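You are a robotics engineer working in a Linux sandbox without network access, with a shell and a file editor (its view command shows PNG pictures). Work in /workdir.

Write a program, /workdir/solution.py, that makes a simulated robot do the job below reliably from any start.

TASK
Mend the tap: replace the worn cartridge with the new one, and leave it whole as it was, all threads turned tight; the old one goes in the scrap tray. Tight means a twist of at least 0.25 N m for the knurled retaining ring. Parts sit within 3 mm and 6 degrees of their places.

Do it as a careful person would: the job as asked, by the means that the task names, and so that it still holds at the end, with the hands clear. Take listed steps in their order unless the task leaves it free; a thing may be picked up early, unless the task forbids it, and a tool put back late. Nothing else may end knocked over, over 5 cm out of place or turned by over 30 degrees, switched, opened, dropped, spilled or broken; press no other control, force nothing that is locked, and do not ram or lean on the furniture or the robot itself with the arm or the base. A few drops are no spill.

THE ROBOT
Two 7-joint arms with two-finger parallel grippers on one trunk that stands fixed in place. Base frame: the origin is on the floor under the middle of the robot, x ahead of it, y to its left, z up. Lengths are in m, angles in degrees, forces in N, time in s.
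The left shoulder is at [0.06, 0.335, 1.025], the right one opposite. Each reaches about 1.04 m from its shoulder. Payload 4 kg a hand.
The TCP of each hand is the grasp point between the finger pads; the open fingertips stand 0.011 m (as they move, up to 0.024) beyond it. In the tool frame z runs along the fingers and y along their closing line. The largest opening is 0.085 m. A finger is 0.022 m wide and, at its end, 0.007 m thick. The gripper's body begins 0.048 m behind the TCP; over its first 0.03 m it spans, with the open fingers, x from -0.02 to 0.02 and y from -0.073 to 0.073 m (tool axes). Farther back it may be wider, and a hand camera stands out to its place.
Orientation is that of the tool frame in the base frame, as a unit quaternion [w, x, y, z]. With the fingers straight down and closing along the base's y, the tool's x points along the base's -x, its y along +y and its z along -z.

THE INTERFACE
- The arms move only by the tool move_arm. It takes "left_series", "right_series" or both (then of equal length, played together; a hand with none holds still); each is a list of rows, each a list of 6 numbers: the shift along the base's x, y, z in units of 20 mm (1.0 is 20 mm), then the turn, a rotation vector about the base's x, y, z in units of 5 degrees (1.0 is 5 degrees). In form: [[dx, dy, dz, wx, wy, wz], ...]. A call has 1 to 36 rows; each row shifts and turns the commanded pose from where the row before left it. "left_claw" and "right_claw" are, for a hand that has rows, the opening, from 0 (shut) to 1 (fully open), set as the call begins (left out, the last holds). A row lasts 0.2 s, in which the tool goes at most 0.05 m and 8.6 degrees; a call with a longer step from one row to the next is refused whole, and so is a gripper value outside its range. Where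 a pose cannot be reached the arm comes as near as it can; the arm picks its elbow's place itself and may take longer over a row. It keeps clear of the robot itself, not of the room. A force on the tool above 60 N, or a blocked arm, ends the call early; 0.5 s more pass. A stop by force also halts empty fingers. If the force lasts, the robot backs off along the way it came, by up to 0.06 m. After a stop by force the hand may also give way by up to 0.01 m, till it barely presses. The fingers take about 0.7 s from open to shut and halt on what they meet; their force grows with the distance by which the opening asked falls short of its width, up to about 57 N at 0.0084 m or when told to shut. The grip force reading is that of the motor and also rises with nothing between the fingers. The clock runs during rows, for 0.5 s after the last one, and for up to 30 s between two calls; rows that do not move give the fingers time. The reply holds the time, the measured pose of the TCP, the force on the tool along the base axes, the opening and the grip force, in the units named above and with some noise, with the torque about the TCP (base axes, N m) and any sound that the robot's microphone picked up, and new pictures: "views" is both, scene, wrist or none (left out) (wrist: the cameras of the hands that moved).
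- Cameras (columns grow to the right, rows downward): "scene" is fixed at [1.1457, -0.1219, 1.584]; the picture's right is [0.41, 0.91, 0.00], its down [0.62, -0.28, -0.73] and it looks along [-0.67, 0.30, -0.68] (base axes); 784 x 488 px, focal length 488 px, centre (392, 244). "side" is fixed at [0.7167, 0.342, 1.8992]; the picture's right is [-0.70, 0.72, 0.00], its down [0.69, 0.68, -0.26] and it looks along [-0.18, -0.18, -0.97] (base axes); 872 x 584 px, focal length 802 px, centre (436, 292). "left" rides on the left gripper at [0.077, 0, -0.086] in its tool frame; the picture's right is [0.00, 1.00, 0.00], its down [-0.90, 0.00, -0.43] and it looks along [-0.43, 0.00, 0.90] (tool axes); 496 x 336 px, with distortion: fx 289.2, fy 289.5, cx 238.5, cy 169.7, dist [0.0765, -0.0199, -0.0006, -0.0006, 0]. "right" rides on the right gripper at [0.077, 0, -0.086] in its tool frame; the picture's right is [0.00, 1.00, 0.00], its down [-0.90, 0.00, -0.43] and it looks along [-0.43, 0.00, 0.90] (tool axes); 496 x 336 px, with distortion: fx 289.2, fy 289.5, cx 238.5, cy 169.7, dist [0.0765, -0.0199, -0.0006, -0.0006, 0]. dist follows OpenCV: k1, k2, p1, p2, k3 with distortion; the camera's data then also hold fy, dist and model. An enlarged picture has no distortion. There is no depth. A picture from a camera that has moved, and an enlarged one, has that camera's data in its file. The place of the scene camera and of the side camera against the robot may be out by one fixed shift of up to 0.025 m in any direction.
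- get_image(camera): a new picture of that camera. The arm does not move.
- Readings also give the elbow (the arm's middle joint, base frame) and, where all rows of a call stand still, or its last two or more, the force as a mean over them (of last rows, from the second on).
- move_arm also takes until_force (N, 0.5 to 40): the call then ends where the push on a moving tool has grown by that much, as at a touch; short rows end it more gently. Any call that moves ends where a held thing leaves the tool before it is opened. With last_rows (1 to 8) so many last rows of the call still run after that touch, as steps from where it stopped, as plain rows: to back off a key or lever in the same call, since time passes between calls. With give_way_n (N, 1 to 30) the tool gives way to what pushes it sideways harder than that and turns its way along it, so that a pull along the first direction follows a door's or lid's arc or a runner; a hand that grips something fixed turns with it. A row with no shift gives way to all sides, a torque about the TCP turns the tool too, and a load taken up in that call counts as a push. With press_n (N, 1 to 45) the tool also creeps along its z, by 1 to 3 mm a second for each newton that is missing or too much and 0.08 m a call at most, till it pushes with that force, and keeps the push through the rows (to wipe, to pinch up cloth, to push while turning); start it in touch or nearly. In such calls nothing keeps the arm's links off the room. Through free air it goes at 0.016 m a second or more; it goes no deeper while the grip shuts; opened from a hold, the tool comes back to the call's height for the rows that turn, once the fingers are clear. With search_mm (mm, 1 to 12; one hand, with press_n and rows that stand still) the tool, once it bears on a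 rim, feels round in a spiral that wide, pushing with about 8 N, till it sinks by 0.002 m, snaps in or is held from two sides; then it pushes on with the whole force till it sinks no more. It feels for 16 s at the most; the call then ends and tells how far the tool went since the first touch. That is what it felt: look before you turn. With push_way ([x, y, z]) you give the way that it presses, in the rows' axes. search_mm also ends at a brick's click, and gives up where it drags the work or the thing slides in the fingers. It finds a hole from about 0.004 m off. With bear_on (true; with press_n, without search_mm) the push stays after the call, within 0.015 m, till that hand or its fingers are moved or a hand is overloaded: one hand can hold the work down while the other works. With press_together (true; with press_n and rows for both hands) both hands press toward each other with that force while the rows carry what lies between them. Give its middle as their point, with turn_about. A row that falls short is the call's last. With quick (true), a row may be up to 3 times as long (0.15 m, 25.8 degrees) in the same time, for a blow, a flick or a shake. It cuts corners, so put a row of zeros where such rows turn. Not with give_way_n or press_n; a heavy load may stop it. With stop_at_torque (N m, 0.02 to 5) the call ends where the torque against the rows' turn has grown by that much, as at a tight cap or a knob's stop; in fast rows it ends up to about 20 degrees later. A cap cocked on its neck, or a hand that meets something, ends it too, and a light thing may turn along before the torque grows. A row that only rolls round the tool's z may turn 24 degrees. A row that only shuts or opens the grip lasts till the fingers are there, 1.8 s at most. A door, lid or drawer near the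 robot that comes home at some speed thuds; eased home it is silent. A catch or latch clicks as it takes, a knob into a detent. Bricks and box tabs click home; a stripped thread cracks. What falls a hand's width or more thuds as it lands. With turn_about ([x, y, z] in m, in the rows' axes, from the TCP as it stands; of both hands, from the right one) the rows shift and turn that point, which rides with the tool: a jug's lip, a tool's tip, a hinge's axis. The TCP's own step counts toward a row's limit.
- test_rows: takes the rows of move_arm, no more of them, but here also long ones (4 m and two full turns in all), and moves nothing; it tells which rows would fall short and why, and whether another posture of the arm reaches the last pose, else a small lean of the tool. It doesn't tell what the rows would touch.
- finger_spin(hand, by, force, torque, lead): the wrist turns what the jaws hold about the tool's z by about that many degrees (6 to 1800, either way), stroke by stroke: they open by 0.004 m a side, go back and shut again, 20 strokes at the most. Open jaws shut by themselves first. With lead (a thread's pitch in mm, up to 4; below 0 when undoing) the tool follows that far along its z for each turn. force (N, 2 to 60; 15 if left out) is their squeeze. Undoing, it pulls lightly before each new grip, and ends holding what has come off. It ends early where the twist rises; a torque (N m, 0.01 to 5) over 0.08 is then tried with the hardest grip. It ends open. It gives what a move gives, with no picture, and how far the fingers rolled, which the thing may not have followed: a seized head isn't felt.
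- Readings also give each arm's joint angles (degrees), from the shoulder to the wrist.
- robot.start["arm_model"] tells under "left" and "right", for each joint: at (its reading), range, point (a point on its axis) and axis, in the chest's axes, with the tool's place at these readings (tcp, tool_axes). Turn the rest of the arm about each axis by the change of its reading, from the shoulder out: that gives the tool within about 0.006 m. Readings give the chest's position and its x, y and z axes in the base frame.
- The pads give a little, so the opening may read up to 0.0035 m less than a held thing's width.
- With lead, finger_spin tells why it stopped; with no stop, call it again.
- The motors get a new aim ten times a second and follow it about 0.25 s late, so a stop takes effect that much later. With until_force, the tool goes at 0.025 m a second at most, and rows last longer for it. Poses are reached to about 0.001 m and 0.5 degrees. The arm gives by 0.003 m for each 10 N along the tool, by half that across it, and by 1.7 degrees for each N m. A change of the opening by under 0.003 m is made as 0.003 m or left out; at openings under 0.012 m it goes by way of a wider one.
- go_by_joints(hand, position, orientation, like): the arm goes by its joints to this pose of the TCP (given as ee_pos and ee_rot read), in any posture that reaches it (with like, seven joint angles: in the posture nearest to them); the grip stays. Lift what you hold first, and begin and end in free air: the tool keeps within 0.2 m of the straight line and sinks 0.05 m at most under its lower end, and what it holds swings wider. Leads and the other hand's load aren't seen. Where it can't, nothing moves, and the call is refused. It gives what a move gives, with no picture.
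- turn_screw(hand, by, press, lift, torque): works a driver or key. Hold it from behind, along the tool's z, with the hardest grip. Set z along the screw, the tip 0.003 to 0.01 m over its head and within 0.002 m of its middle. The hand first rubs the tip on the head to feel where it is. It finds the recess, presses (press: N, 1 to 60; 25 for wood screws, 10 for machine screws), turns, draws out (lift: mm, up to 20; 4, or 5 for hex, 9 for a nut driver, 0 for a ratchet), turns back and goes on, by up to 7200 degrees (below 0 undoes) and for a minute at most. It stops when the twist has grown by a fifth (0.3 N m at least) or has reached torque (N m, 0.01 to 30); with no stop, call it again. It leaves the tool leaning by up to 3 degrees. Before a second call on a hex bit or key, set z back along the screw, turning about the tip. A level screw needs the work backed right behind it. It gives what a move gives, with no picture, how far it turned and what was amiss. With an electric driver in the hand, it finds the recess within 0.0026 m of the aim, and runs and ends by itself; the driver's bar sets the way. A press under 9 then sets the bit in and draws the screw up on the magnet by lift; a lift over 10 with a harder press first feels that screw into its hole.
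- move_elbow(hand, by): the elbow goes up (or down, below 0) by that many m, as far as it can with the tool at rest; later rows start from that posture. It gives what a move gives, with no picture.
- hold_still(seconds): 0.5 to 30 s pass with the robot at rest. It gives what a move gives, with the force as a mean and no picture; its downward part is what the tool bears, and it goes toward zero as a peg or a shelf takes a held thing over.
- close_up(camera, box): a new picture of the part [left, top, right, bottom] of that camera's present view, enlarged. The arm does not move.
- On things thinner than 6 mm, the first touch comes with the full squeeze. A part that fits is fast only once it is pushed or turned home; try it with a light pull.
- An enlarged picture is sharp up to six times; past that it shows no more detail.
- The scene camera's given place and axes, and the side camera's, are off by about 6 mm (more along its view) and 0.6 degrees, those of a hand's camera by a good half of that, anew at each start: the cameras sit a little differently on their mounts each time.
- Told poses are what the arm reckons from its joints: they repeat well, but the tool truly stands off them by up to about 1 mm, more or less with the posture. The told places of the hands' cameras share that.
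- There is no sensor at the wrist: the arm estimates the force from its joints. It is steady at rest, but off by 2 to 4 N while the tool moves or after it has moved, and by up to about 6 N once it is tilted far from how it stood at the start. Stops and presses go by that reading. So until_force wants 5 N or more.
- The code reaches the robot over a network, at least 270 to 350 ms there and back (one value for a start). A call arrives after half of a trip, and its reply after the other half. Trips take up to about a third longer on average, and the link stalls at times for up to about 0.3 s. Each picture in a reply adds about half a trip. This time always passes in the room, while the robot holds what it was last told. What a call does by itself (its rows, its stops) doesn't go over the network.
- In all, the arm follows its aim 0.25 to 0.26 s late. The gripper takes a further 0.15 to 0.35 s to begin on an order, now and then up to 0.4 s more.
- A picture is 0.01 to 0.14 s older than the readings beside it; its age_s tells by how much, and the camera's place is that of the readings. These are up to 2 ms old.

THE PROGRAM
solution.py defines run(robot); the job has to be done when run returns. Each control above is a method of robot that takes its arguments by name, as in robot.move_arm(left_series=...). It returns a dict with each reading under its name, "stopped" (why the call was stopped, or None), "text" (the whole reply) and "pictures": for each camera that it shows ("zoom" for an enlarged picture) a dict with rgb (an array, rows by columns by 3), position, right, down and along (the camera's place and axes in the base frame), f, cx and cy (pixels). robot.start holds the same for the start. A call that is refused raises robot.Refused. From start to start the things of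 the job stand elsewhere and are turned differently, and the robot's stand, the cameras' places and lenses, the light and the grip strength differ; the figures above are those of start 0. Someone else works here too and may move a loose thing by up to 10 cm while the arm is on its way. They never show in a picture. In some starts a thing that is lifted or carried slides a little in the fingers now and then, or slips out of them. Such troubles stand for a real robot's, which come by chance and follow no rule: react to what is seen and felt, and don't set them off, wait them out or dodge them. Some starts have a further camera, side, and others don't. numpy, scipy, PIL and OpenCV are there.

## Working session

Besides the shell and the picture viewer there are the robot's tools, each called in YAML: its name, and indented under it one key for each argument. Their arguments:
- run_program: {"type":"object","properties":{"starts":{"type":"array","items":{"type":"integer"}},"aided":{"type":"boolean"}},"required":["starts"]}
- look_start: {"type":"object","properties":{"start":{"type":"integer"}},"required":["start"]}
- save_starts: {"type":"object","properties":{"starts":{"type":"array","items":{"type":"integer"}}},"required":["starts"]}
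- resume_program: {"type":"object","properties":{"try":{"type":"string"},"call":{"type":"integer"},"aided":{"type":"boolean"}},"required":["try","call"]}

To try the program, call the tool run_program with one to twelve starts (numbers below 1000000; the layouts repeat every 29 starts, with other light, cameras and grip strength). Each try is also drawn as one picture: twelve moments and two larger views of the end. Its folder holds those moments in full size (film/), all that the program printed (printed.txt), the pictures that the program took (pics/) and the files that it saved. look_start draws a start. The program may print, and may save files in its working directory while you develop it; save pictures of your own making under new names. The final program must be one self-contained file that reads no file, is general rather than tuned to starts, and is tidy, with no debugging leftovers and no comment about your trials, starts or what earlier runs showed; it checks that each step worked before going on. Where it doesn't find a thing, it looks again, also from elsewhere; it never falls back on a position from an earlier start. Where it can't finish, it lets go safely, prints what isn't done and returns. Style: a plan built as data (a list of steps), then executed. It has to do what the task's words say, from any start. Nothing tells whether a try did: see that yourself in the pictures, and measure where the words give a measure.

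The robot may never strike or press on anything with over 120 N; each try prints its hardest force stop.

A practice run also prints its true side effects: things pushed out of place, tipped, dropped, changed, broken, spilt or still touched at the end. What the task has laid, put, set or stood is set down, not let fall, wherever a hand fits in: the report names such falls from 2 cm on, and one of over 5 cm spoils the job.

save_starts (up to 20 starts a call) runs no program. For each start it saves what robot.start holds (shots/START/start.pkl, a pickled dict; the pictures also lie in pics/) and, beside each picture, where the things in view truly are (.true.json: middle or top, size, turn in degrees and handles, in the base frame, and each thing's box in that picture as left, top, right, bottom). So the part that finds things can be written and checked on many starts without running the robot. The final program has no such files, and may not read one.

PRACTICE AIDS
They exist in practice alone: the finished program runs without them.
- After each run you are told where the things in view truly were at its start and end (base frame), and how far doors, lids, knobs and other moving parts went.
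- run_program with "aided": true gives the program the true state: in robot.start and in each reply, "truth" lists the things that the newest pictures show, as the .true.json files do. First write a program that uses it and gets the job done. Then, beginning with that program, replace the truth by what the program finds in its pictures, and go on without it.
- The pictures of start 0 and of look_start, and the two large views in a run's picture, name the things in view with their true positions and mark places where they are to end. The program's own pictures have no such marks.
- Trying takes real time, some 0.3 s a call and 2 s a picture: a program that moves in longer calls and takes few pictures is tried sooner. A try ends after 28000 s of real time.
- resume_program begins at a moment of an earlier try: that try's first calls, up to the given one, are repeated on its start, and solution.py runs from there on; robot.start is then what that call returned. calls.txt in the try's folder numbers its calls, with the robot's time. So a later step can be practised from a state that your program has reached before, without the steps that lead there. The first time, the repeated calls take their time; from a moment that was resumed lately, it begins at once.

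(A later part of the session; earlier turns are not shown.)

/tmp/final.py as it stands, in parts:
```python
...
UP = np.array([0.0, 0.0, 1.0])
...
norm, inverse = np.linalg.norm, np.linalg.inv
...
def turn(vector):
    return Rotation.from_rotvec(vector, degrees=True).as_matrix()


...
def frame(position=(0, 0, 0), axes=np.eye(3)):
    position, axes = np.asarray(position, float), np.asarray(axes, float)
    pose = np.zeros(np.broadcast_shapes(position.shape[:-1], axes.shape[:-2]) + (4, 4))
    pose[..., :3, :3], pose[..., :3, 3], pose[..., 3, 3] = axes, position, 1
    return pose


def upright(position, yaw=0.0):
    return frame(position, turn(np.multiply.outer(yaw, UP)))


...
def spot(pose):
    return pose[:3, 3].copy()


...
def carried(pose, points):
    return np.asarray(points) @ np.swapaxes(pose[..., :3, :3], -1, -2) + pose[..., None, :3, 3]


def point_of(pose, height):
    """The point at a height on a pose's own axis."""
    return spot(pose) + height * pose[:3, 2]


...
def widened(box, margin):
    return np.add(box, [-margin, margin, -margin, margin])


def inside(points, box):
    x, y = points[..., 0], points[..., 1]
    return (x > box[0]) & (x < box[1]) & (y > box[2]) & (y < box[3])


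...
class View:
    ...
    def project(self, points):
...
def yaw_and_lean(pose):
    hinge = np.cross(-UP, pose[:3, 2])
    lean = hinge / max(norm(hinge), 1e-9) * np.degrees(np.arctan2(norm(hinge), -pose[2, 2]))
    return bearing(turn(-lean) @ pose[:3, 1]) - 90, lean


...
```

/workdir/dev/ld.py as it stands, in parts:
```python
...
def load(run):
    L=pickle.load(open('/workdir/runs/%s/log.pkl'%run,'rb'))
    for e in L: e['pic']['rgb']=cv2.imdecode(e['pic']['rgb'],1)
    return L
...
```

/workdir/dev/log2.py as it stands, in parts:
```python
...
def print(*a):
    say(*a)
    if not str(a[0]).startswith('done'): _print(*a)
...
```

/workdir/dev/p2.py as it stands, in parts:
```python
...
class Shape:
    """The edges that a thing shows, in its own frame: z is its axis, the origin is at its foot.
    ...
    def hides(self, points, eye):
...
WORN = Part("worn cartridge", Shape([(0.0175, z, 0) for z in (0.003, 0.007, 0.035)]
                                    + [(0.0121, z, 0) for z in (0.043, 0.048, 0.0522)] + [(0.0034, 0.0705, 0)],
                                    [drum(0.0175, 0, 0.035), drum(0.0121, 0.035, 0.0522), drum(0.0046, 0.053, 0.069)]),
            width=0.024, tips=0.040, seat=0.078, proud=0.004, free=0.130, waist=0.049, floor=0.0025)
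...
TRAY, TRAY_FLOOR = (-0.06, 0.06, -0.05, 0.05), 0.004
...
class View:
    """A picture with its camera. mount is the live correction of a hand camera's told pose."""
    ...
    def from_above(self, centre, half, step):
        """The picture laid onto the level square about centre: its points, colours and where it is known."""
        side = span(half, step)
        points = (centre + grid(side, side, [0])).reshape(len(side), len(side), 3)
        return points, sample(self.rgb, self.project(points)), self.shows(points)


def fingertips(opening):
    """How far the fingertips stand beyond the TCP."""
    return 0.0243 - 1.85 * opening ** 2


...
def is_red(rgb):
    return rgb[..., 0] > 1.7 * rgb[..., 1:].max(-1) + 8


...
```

run_program:
  starts: [20,21,22,23,24]

```text
start 20: the program ran to its end; ended at 807 s after 368 calls; force stops 0; side effects: none; picture: runs/046_start20/film.png
truly, at the start (base frame, m): new cartridge middle [0.512, -0.435, 0.885], turned 2.0 degrees; knurled retaining ring middle [0.595, -0.18, 0.962], turned -90.0 degrees; mixer handle middle [0.595, -0.159, 0.991], turned -90.0 degrees; mixer tap scrap top [0.626, -0.44, 0.854], turned -74.0 degrees; mixer tap middle [0.58, -0.129, 0.912], turned -90.0 degrees; water hammer damper middle [0.54, 0.255, 0.896], turned -90.0 degrees; scrap tray middle [0.626, -0.44, 0.864], turned -74.0 degrees; damper holder middle [0.54, 0.255, 0.858], turned -90.0 degrees; spotlight with spliced lead middle [0.751, -0.03, 0.88], turned -86.0 degrees; stop end middle [0.635, 0.28, 0.866], turned -90.0 degrees; green handwheel middle [0.535, 0.328, 0.861], turned -90.0 degrees
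truly, at the end (base frame, m): new cartridge middle [0.596, -0.18, 0.963], turned 9.0 degrees; knurled retaining ring middle [0.596, -0.18, 0.962], turned -82.0 degrees; mixer handle middle [0.596, -0.159, 0.991], turned -90.0 degrees; worn cartridge middle [0.623, -0.438, 0.871], turned -100.0 degrees; mixer tap scrap top [0.626, -0.44, 0.854], turned -74.0 degrees; yellow handwheel middle [0.535, 0.46, 0.861], turned -90.0 degrees
truly, parts that move: handles drawer slides from 0 (shut) to 359 (open) mm: 0 at the start, 0 to 0 on the way, 0 at the end; vice jaw slides from 0 (shut) to 60 (open) mm: 30 at the start, 30 to 30 on the way, 30 at the end; appliance tester switch turns from 0 (shut) to 24 (open) degrees: -0 at the start, -0 to -0 on the way, -0 at the end; appliance test button slides from 0 (shut) to 4 (open) mm: -0 at the start, -0 to -0 on the way, -0 at the end; vice handle turns from 0 (shut) to 3600 (open) degrees: 1800 at the start, 1800 to 1800 on the way, 1800 at the end; wedges drawer slides from 0 (shut) to 133 (open) mm: 0 at the start, 0 to 0 on the way, 0 at the end; spares drawer slides from 0 (shut) to 133 (open) mm: 0 at the start, 0 to 0 on the way, 0 at the end; heat gun switch turns from 0 (shut) to 24 (open) degrees: -0 at the start, -0 to -0 on the way, -0 at the end
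done: find the tap
done: measure the tap
done: find the new cartridge and the scrap tray
done: pull the handle off
unscrew the ring: it slipped out of the fingers
done: unscrew the ring
put the worn cartridge in the scrap tray: it slipped out of the fingers
put the worn cartridge in the scrap tray: the scrap tray is no longer where it was seen
done: put the worn cartridge in the scrap tray
done: put the new cartridge in
done: set the ring on
done: screw the ring down
the ring holds a twist of 0.54 N m
done: tighten the ring
done: set the handle on
done: press the handle home
done: take the hands clear

start 21: the program ran to its end; ended at 760 s after 338 calls; force stops 0; side effects: none; picture: runs/046_start21/film.png
truly, at the start (base frame, m): new cartridge middle [0.435, -0.004, 0.885], turned -68.0 degrees; knurled retaining ring middle [0.545, 0.12, 0.962], turned -90.0 degrees; mixer handle middle [0.545, 0.141, 0.991], turned -90.0 degrees; mixer tap scrap top [0.542, -0.069, 0.854], turned -101.0 degrees; scrap tray middle [0.542, -0.069, 0.864], turned -101.0 degrees; mixer tap middle [0.53, 0.171, 0.912], turned -90.0 degrees
truly, at the end (base frame, m): new cartridge middle [0.545, 0.119, 0.963], turned -51.0 degrees; knurled retaining ring middle [0.545, 0.119, 0.962], turned -94.0 degrees; mixer handle middle [0.545, 0.14, 0.991], turned -90.0 degrees; worn cartridge middle [0.544, -0.067, 0.89], turned -101.0 degrees; mixer tap scrap top [0.542, -0.069, 0.854], turned -101.0 degrees; water hammer damper middle [0.49, 0.555, 0.896], turned -90.0 degrees; damper holder middle [0.49, 0.555, 0.858], turned -90.0 degrees; green handwheel middle [0.485, 0.628, 0.861], turned -90.0 degrees
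truly, parts that move: vice jaw slides from 0 (shut) to 60 (open) mm: 30 at the start, 30 to 30 on the way, 30 at the end; vice handle turns from 0 (shut) to 3600 (open) degrees: 1800 at the start, 1800 to 1800 on the way, 1800 at the end; heat gun switch turns from 0 (shut) to 24 (open) degrees: -0 at the start, -0 to -0 on the way, -0 at the end
done: find the tap
done: measure the tap
done: find the new cartridge and the scrap tray
done: pull the handle off
done: unscrew the ring
done: put the worn cartridge in the scrap tray
done: put the new cartridge in
done: set the ring on
done: screw the ring down
the ring holds a twist of 0.56 N m
done: tighten the ring
set the handle on: it slipped out of the fingers
done: set the handle on
done: press the handle home
done: take the hands clear

start 22: the program ran to its end; ended at 624 s after 284 calls; force stops 0; side effects: none; picture: runs/046_start22/film.png
truly, at the start (base frame, m): new cartridge middle [0.548, -0.077, 0.885], turned 30.0 degrees; knurled retaining ring middle [0.612, 0.053, 0.962], turned -135.0 degrees; mixer handle middle [0.626, 0.068, 0.991], turned -135.0 degrees; mixer tap scrap top [0.417, -0.14, 0.854], turned -144.0 degrees; vice jaw middle [0.53, -0.347, 0.931], slid to 0.03 (shut 0.0, open 0.06); scrap tray middle [0.417, -0.14, 0.864], turned -144.0 degrees; vice handle middle [0.471, -0.406, 0.925], turned to 1800.0 degrees (shut 0.0, open 3600.0); flat pencil middle [0.673, -0.078, 0.853], turned -127.0 degrees; mixer tap middle [0.637, 0.1, 0.912], turned -135.0 degrees
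truly, at the end (base frame, m): new cartridge middle [0.612, 0.053, 0.963], turned 44.0 degrees; knurled retaining ring middle [0.612, 0.053, 0.962], turned -127.0 degrees; mixer handle middle [0.627, 0.068, 0.991], turned -134.0 degrees; worn cartridge middle [0.419, -0.14, 0.89], turned -160.0 degrees; mixer tap scrap top [0.417, -0.14, 0.854], turned -144.0 degrees; vice handle middle [0.471, -0.406, 0.925], turned to 1800.0 degrees (shut 0.0, open 3600.0); vice jaw middle [0.53, -0.347, 0.931], slid to 0.03 (shut 0.0, open 0.06)
truly, parts that move: vice jaw slides from 0 (shut) to 60 (open) mm: 30 at the start, 30 to 30 on the way, 30 at the end; vice handle turns from 0 (shut) to 3600 (open) degrees: 1800 at the start, 1800 to 1800 on the way, 1800 at the end; handles drawer slides from 0 (shut) to 359 (open) mm: 0 at the start, 0 to 0 on the way, 0 at the end; appliance tester switch turns from 0 (shut) to 24 (open) degrees: -0 at the start, -0 to -0 on the way, -0 at the end; appliance test button slides from 0 (shut) to 4 (open) mm: -0 at the start, -0 to -0 on the way, -0 at the end; abrasives drawer slides from 0 (shut) to 359 (open) mm: 0 at the start, 0 to 0 on the way, 0 at the end
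done: find the tap
done: measure the tap
done: find the new cartridge and the scrap tray
done: pull the handle off
done: unscrew the ring
done: put the worn cartridge in the scrap tray
done: put the new cartridge in
done: set the ring on
done: screw the ring down
the ring holds a twist of 0.64 N m
done: tighten the ring
done: set the handle on
done: press the handle home
done: take the hands clear

start 23: the program ran to its end; ended at 636 s after 281 calls; force stops 0; side effects: none; picture: runs/046_start23/film.png
truly, at the start (base frame, m): new cartridge middle [0.427, 0.075, 0.885], turned 92.0 degrees; knurled retaining ring middle [0.545, 0.22, 0.962], turned -90.0 degrees; mixer handle middle [0.545, 0.241, 0.991], turned -90.0 degrees; mixer tap scrap top [0.581, -0.017, 0.854], turned -121.0 degrees; scrap tray middle [0.581, -0.017, 0.864], turned -121.0 degrees; mixer tap middle [0.53, 0.271, 0.912], turned -90.0 degrees; vice jaw middle [0.77, -0.121, 0.931], slid to 0.03 (shut 0.0, open 0.06); flat pencil middle [0.681, 0.171, 0.853], turned -82.0 degrees; vice handle middle [0.77, -0.204, 0.925], turned to 1800.0 degrees (shut 0.0, open 3600.0)
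truly, at the end (base frame, m): new cartridge middle [0.545, 0.22, 0.963], turned 113.0 degrees; knurled retaining ring middle [0.545, 0.22, 0.962], turned -86.0 degrees; mixer handle middle [0.545, 0.241, 0.991], turned -88.0 degrees; worn cartridge middle [0.584, -0.015, 0.89], turned -110.0 degrees; mixer tap scrap top [0.581, -0.017, 0.854], turned -121.0 degrees; water hammer damper middle [0.49, 0.655, 0.896], turned -90.0 degrees
truly, parts that move: vice jaw slides from 0 (shut) to 60 (open) mm: 30 at the start, 30 to 30 on the way, 30 at the end; vice handle turns from 0 (shut) to 3600 (open) degrees: 1800 at the start, 1800 to 1800 on the way, 1800 at the end; handles drawer slides from 0 (shut) to 359 (open) mm: 0 at the start, 0 to 0 on the way, 0 at the end; appliance tester switch turns from 0 (shut) to 24 (open) degrees: -0 at the start, -0 to -0 on the way, -0 at the end; appliance test button slides from 0 (shut) to 4 (open) mm: -0 at the start, -0 to -0 on the way, -0 at the end; heat gun switch turns from 0 (shut) to 24 (open) degrees: -0 at the start, -0 to -0 on the way, -0 at the end; abrasives drawer slides from 0 (shut) to 359 (open) mm: 0 at the start, 0 to 0 on the way, 0 at the end
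done: find the tap
done: measure the tap
done: find the new cartridge and the scrap tray
done: pull the handle off
done: unscrew the ring
done: put the worn cartridge in the scrap tray
done: put the new cartridge in
done: set the ring on
done: screw the ring down
the ring holds a twist of 0.52 N m
done: tighten the ring
done: set the handle on
done: press the handle home
done: take the hands clear

start 24: the program ran to its end; ended at 644 s after 300 calls; force stops 0; side effects: none; picture: runs/046_start24/film.png
truly, at the start (base frame, m): new cartridge middle [0.414, 0.189, 0.885], turned 9.0 degrees; knurled retaining ring middle [0.445, 0.32, 0.962], turned -90.0 degrees; mixer handle middle [0.445, 0.341, 0.991], turned -90.0 degrees; mixer tap scrap top [0.472, 0.066, 0.854], turned -76.0 degrees; scrap tray middle [0.472, 0.066, 0.864], turned -76.0 degrees; mixer tap middle [0.43, 0.371, 0.912], turned -90.0 degrees; vice jaw middle [0.67, -0.021, 0.931], slid to 0.03 (shut 0.0, open 0.06); vice handle middle [0.67, -0.104, 0.925], turned to 1800.0 degrees (shut 0.0, open 3600.0); flat pencil middle [0.581, 0.271, 0.853], turned -82.0 degrees
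truly, at the end (base frame, m): new cartridge middle [0.446, 0.32, 0.963], turned 27.0 degrees; knurled retaining ring middle [0.445, 0.32, 0.962], turned -91.0 degrees; mixer handle middle [0.445, 0.341, 0.991], turned -90.0 degrees; worn cartridge middle [0.474, 0.066, 0.89], turned -116.0 degrees; mixer tap scrap top [0.472, 0.066, 0.854], turned -76.0 degrees; mixer tap middle [0.43, 0.371, 0.912], turned -90.0 degrees; water hammer damper middle [0.39, 0.755, 0.896], turned -90.0 degrees
truly, parts that move: vice jaw slides from 0 (shut) to 60 (open) mm: 30 at the start, 30 to 30 on the way, 30 at the end; vice handle turns from 0 (shut) to 3600 (open) degrees: 1800 at the start, 1800 to 1800 on the way, 1800 at the end; handles drawer slides from 0 (shut) to 359 (open) mm: 0 at the start, 0 to 0 on the way, 0 at the end; appliance tester switch turns from 0 (shut) to 24 (open) degrees: -0 at the start, -0 to -0 on the way, -0 at the end; appliance test button slides from 0 (shut) to 4 (open) mm: -0 at the start, -0 to -0 on the way, -0 at the end; abrasives drawer slides from 0 (shut) to 359 (open) mm: 0 at the start, 0 to 0 on the way, 0 at the end
done: find the tap
done: measure the tap
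done: find the new cartridge and the scrap tray
done: pull the handle off
done: unscrew the ring
done: put the worn cartridge in the scrap tray
done: put the new cartridge in
done: set the ring on
done: screw the ring down
the ring holds a twist of 0.43 N m
done: tighten the ring
done: set the handle on
done: press the handle home
done: take the hands clear
```

View /workdir/runs/046_start20/film.png

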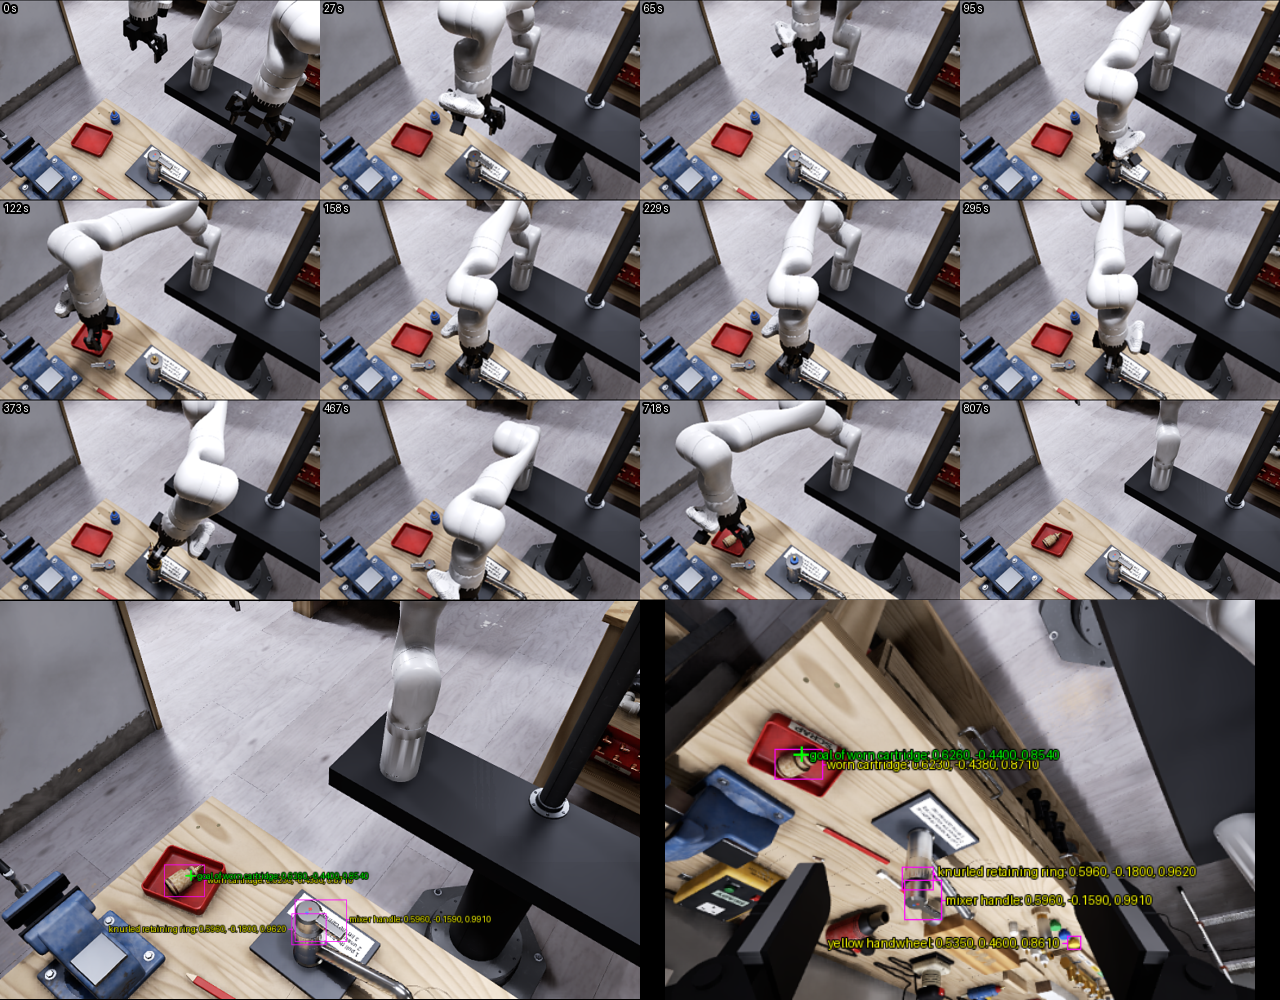

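```bash
cd /workdir; ls runs/046_start20/pics/*.png | wc -l; ls runs/046_start20/pics/*.png | sed 's/.*\///; s/.png//' | sed -n 48,100p | tr '\n' ' '; grep -nE "get_image" runs/046_start20/calls.txt | sed -n 30,62p | cut -d: -f2 | cut -d' ' -f1,2 | tr '\n' ';'
```

```text
104
186_zoom 196_right 198_right 199_zoom 201_right 202_zoom 206_right 207_zoom 209_right 210_zoom 213_right 214_zoom 223_right 228_right 237_right 240_right 241_zoom 243_right 244_zoom 247_right 248_zoom 258_right 267_right 270_right 271_zoom 274_right 275_zoom 284_right 285_zoom 293_right 294_zoom 296_right 297_zoom 300_right 301_zoom 311_right 312_zoom 319_right 320_zoom 323_right 324_zoom 338_right 339_zoom 354_right 355_zoom 358_right 359_zoom 362_right 363_zoom 373_right 374_zoom 382_right 383_zoom 148 335.3;152 339.4;162 360.9;164 364.1;167 368.8;171 374.7;174 381.6;178 386.5;187 405.3;191 415.4;200 436.6;202 441.8;205 444.4;209 450.5;219 472.2;228 490.3;230 493.0;234 497.8;244 517.0;252 533.2;255 536.4;259 541.2;269 559.5;277 575.2;280 577.7;294 687.2;310 714.5;313 718.1;317 724.3;328 743.8;336 758.9;339 761.4;365 799.7;
```

```bash
cd /workdir; python - <<'E'
import cv2, numpy as np
ims=[cv2.imread(f'runs/046_start20/pics/{n}.png') for n in ('213_right','223_right','228_right','258_right')]
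cv2.imwrite('/tmp/v/m.png',np.vstack([np.hstack(ims[:2]),np.hstack(ims[2:])]))
E
```

```text
(no output)
```

View /tmp/v/m.png

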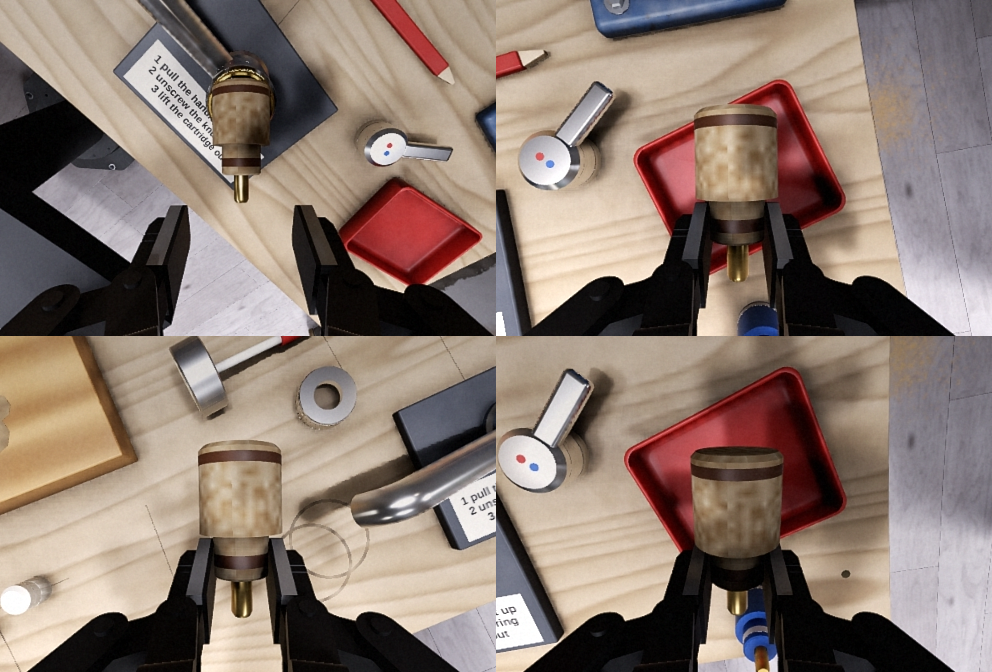

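```bash
cd /workdir; grep -n "def from_above" -A12 dev/p2.py; cat > /tmp/d3.py <<'E'
import sys,json; sys.path[:0]=['/workdir/dev']
from off import *
cam=frame([0.077,0,-0.086],np.column_stack([[0,1,0],[-0.9026,0,-0.4305],[-0.4305,0,0.9026]]))
ims=[]
for n in ('223','258'):
    p=json.load(open(f'/workdir/runs/046_start20/pics/{n}_right.json')); p['rgb']=cv2.imread(f'/workdir/runs/046_start20/pics/{n}_right.png')[...,::-1]
    v=View(p); tool=v.told@inverse(cam); v=View(p,np.zeros(6),tool,0.024); print(n,np.round(spot(tool),3),np.round(yaw_and_lean(tool)[1]))
    tray=upright([0.626,-0.44,0.85],-74)
    points,rgb,known=v.from_above(point_of(tray,0.015),0.07,0.002); floor=known&inside(carried(inverse(tray),points),widened(TRAY,-0.012))
    print(' floor cells',floor.sum(),'not red',(~is_red(rgb[floor])).mean().round(2))
    for t in (-30,-20,-10,0,10,20,30):
        pad=tool@frame((fingertips(0.024)-0.007)*UP); pose=pad@frame(axes=turn([0,90+t,0]))@frame(-WORN.waist*UP)
        hid=Shape(rods=[(*carried(pose,[a,b]),r) for a,b,r in WORN.shape.rods]).hides(points[floor],spot(v.pose))
        print('  tilt',t,'hidden %.2f cover %.2f'%(hid.mean(),(~is_red(rgb[floor][~hid])).mean()),end=';')
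    print()
E
python /tmp/d3.py
```

```text
213:    def from_above(self, centre, half, step):
214-        """The picture laid onto the level square about centre: its points, colours and where it is known."""
215-        side = span(half, step)
216-        points = (centre + grid(side, side, [0])).reshape(len(side), len(side), 3)
217-        return points, sample(self.rgb, self.project(points)), self.shows(points)
218-
219-
220-def fingertips(opening):
221-    """How far the fingertips stand beyond the TCP."""
222-    return 0.0243 - 1.85 * opening ** 2
223-
224-
225-def finger_blocks(opening):
223 [ 0.603 -0.435  0.969] [ -4. -24.   0.]
 floor cells 1561 not red 0.83
  tilt -30 hidden 0.14 cover 0.80;  tilt -20 hidden 0.15 cover 0.80;  tilt -10 hidden 0.16 cover 0.80;  tilt 0 hidden 0.16 cover 0.80;  tilt 10 hidden 0.16 cover 0.80;  tilt 20 hidden 0.15 cover 0.80;  tilt 30 hidden 0.14 cover 0.80;
258 [ 0.61  -0.436  0.971] [-1. -6.  0.]
 floor cells 1788 not red 0.54
  tilt -30 hidden 0.03 cover 0.53;  tilt -20 hidden 0.03 cover 0.53;  tilt -10 hidden 0.03 cover 0.53;  tilt 0 hidden 0.02 cover 0.53;  tilt 10 hidden 0.02 cover 0.53;  tilt 20 hidden 0.01 cover 0.54;  tilt 30 hidden 0.00 cover 0.54;
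```

```bash
cd /workdir; cat runs/046_start20/pics/258_right.json; echo; cat runs/046_start20/pics/000_right.json; echo; python - <<'E'
import sys,json; sys.path[:0]=['/workdir/dev']
from off import *
p=json.load(open(f'/workdir/runs/046_start20/pics/258_right.json')); p['rgb']=cv2.imread(f'/workdir/runs/046_start20/pics/258_right.png')[...,::-1]
v=View(p); print(v.project(np.array([[0.626,-0.44,0.865]])))
E
```

```text
{"position": [0.6766, -0.4475, 1.0642], "right": [-0.176, -0.9844, 0.0058], "down": [-0.9265, 0.1676, 0.3371], "along": [-0.3328, 0.054, -0.9415], "f": 289.2, "cx": 238.5, "cy": 169.7, "fy": 289.5, "dist": [0.0765, -0.0199, -0.0006, -0.0006, 0], "model": "radial", "age_s": 0.028}
{"position": [0.3281, -0.3643, 1.2498], "right": [-0.0012, 1.0, -0.0008], "down": [0.9028, 0.0014, 0.43], "along": [0.43, -0.0003, -0.9028], "f": 289.2, "cx": 238.5, "cy": 169.7, "fy": 289.5, "dist": [0.0765, -0.0199, -0.0006, -0.0006, 0], "model": "radial", "age_s": 0.023}
[[238.51750647 142.30129334]]
```

```bash
cd /workdir; sed -i 's/\[0,90+t,0\]/[0,-90+t,0]/' /tmp/d3.py; python /tmp/d3.py
```

```text
223 [ 0.603 -0.435  0.969] [ -4. -24.   0.]
 floor cells 1561 not red 0.83
  tilt -30 hidden 0.67 cover 0.48;  tilt -20 hidden 0.70 cover 0.43;  tilt -10 hidden 0.72 cover 0.41;  tilt 0 hidden 0.75 cover 0.40;  tilt 10 hidden 0.77 cover 0.42;  tilt 20 hidden 0.79 cover 0.44;  tilt 30 hidden 0.81 cover 0.46;
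258 [ 0.61  -0.436  0.971] [-1. -6.  0.]
 floor cells 1788 not red 0.54
  tilt -30 hidden 0.51 cover 0.12;  tilt -20 hidden 0.52 cover 0.08;  tilt -10 hidden 0.53 cover 0.06;  tilt 0 hidden 0.58 cover 0.03;  tilt 10 hidden 0.60 cover 0.02;  tilt 20 hidden 0.60 cover 0.04;  tilt 30 hidden 0.54 cover 0.16;
```

```bash
cd /workdir; ls; wc -l solution.py; cmp solution.py dev/old/final_046.py && echo same; grep -n "tray_cover" -n dev/p4.py; cat /tmp/d3.py
```

```text
dev
pics
runs
shots
solution.py
start0
1818 solution.py
same
510:    def tray_cover(self, view):
879:    if job.tray_cover(job.arm.look()) > 0.35:
882:    if job.tray_cover(job.find_tray()) <= 0.08:
import sys,json; sys.path[:0]=['/workdir/dev']
from off import *
cam=frame([0.077,0,-0.086],np.column_stack([[0,1,0],[-0.9026,0,-0.4305],[-0.4305,0,0.9026]]))
ims=[]
for n in ('223','258'):
    p=json.load(open(f'/workdir/runs/046_start20/pics/{n}_right.json')); p['rgb']=cv2.imread(f'/workdir/runs/046_start20/pics/{n}_right.png')[...,::-1]
    v=View(p); tool=v.told@inverse(cam); v=View(p,np.zeros(6),tool,0.024); print(n,np.round(spot(tool),3),np.round(yaw_and_lean(tool)[1]))
    tray=upright([0.626,-0.44,0.85],-74)
    points,rgb,known=v.from_above(point_of(tray,0.015),0.07,0.002); floor=known&inside(carried(inverse(tray),points),widened(TRAY,-0.012))
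    print(' floor cells',floor.sum(),'not red',(~is_red(rgb[floor])).mean().round(2))
    for t in (-30,-20,-10,0,10,20,30):
        pad=tool@frame((fingertips(0.024)-0.007)*UP); pose=pad@frame(axes=turn([0,-90+t,0]))@frame(-WORN.waist*UP)
        hid=Shape(rods=[(*carried(pose,[a,b]),r) for a,b,r in WORN.shape.rods]).hides(points[floor],spot(v.pose))
        print('  tilt',t,'hidden %.2f cover %.2f'%(hid.mean(),(~is_red(rgb[floor][~hid])).mean()),end=';')
    print()
```

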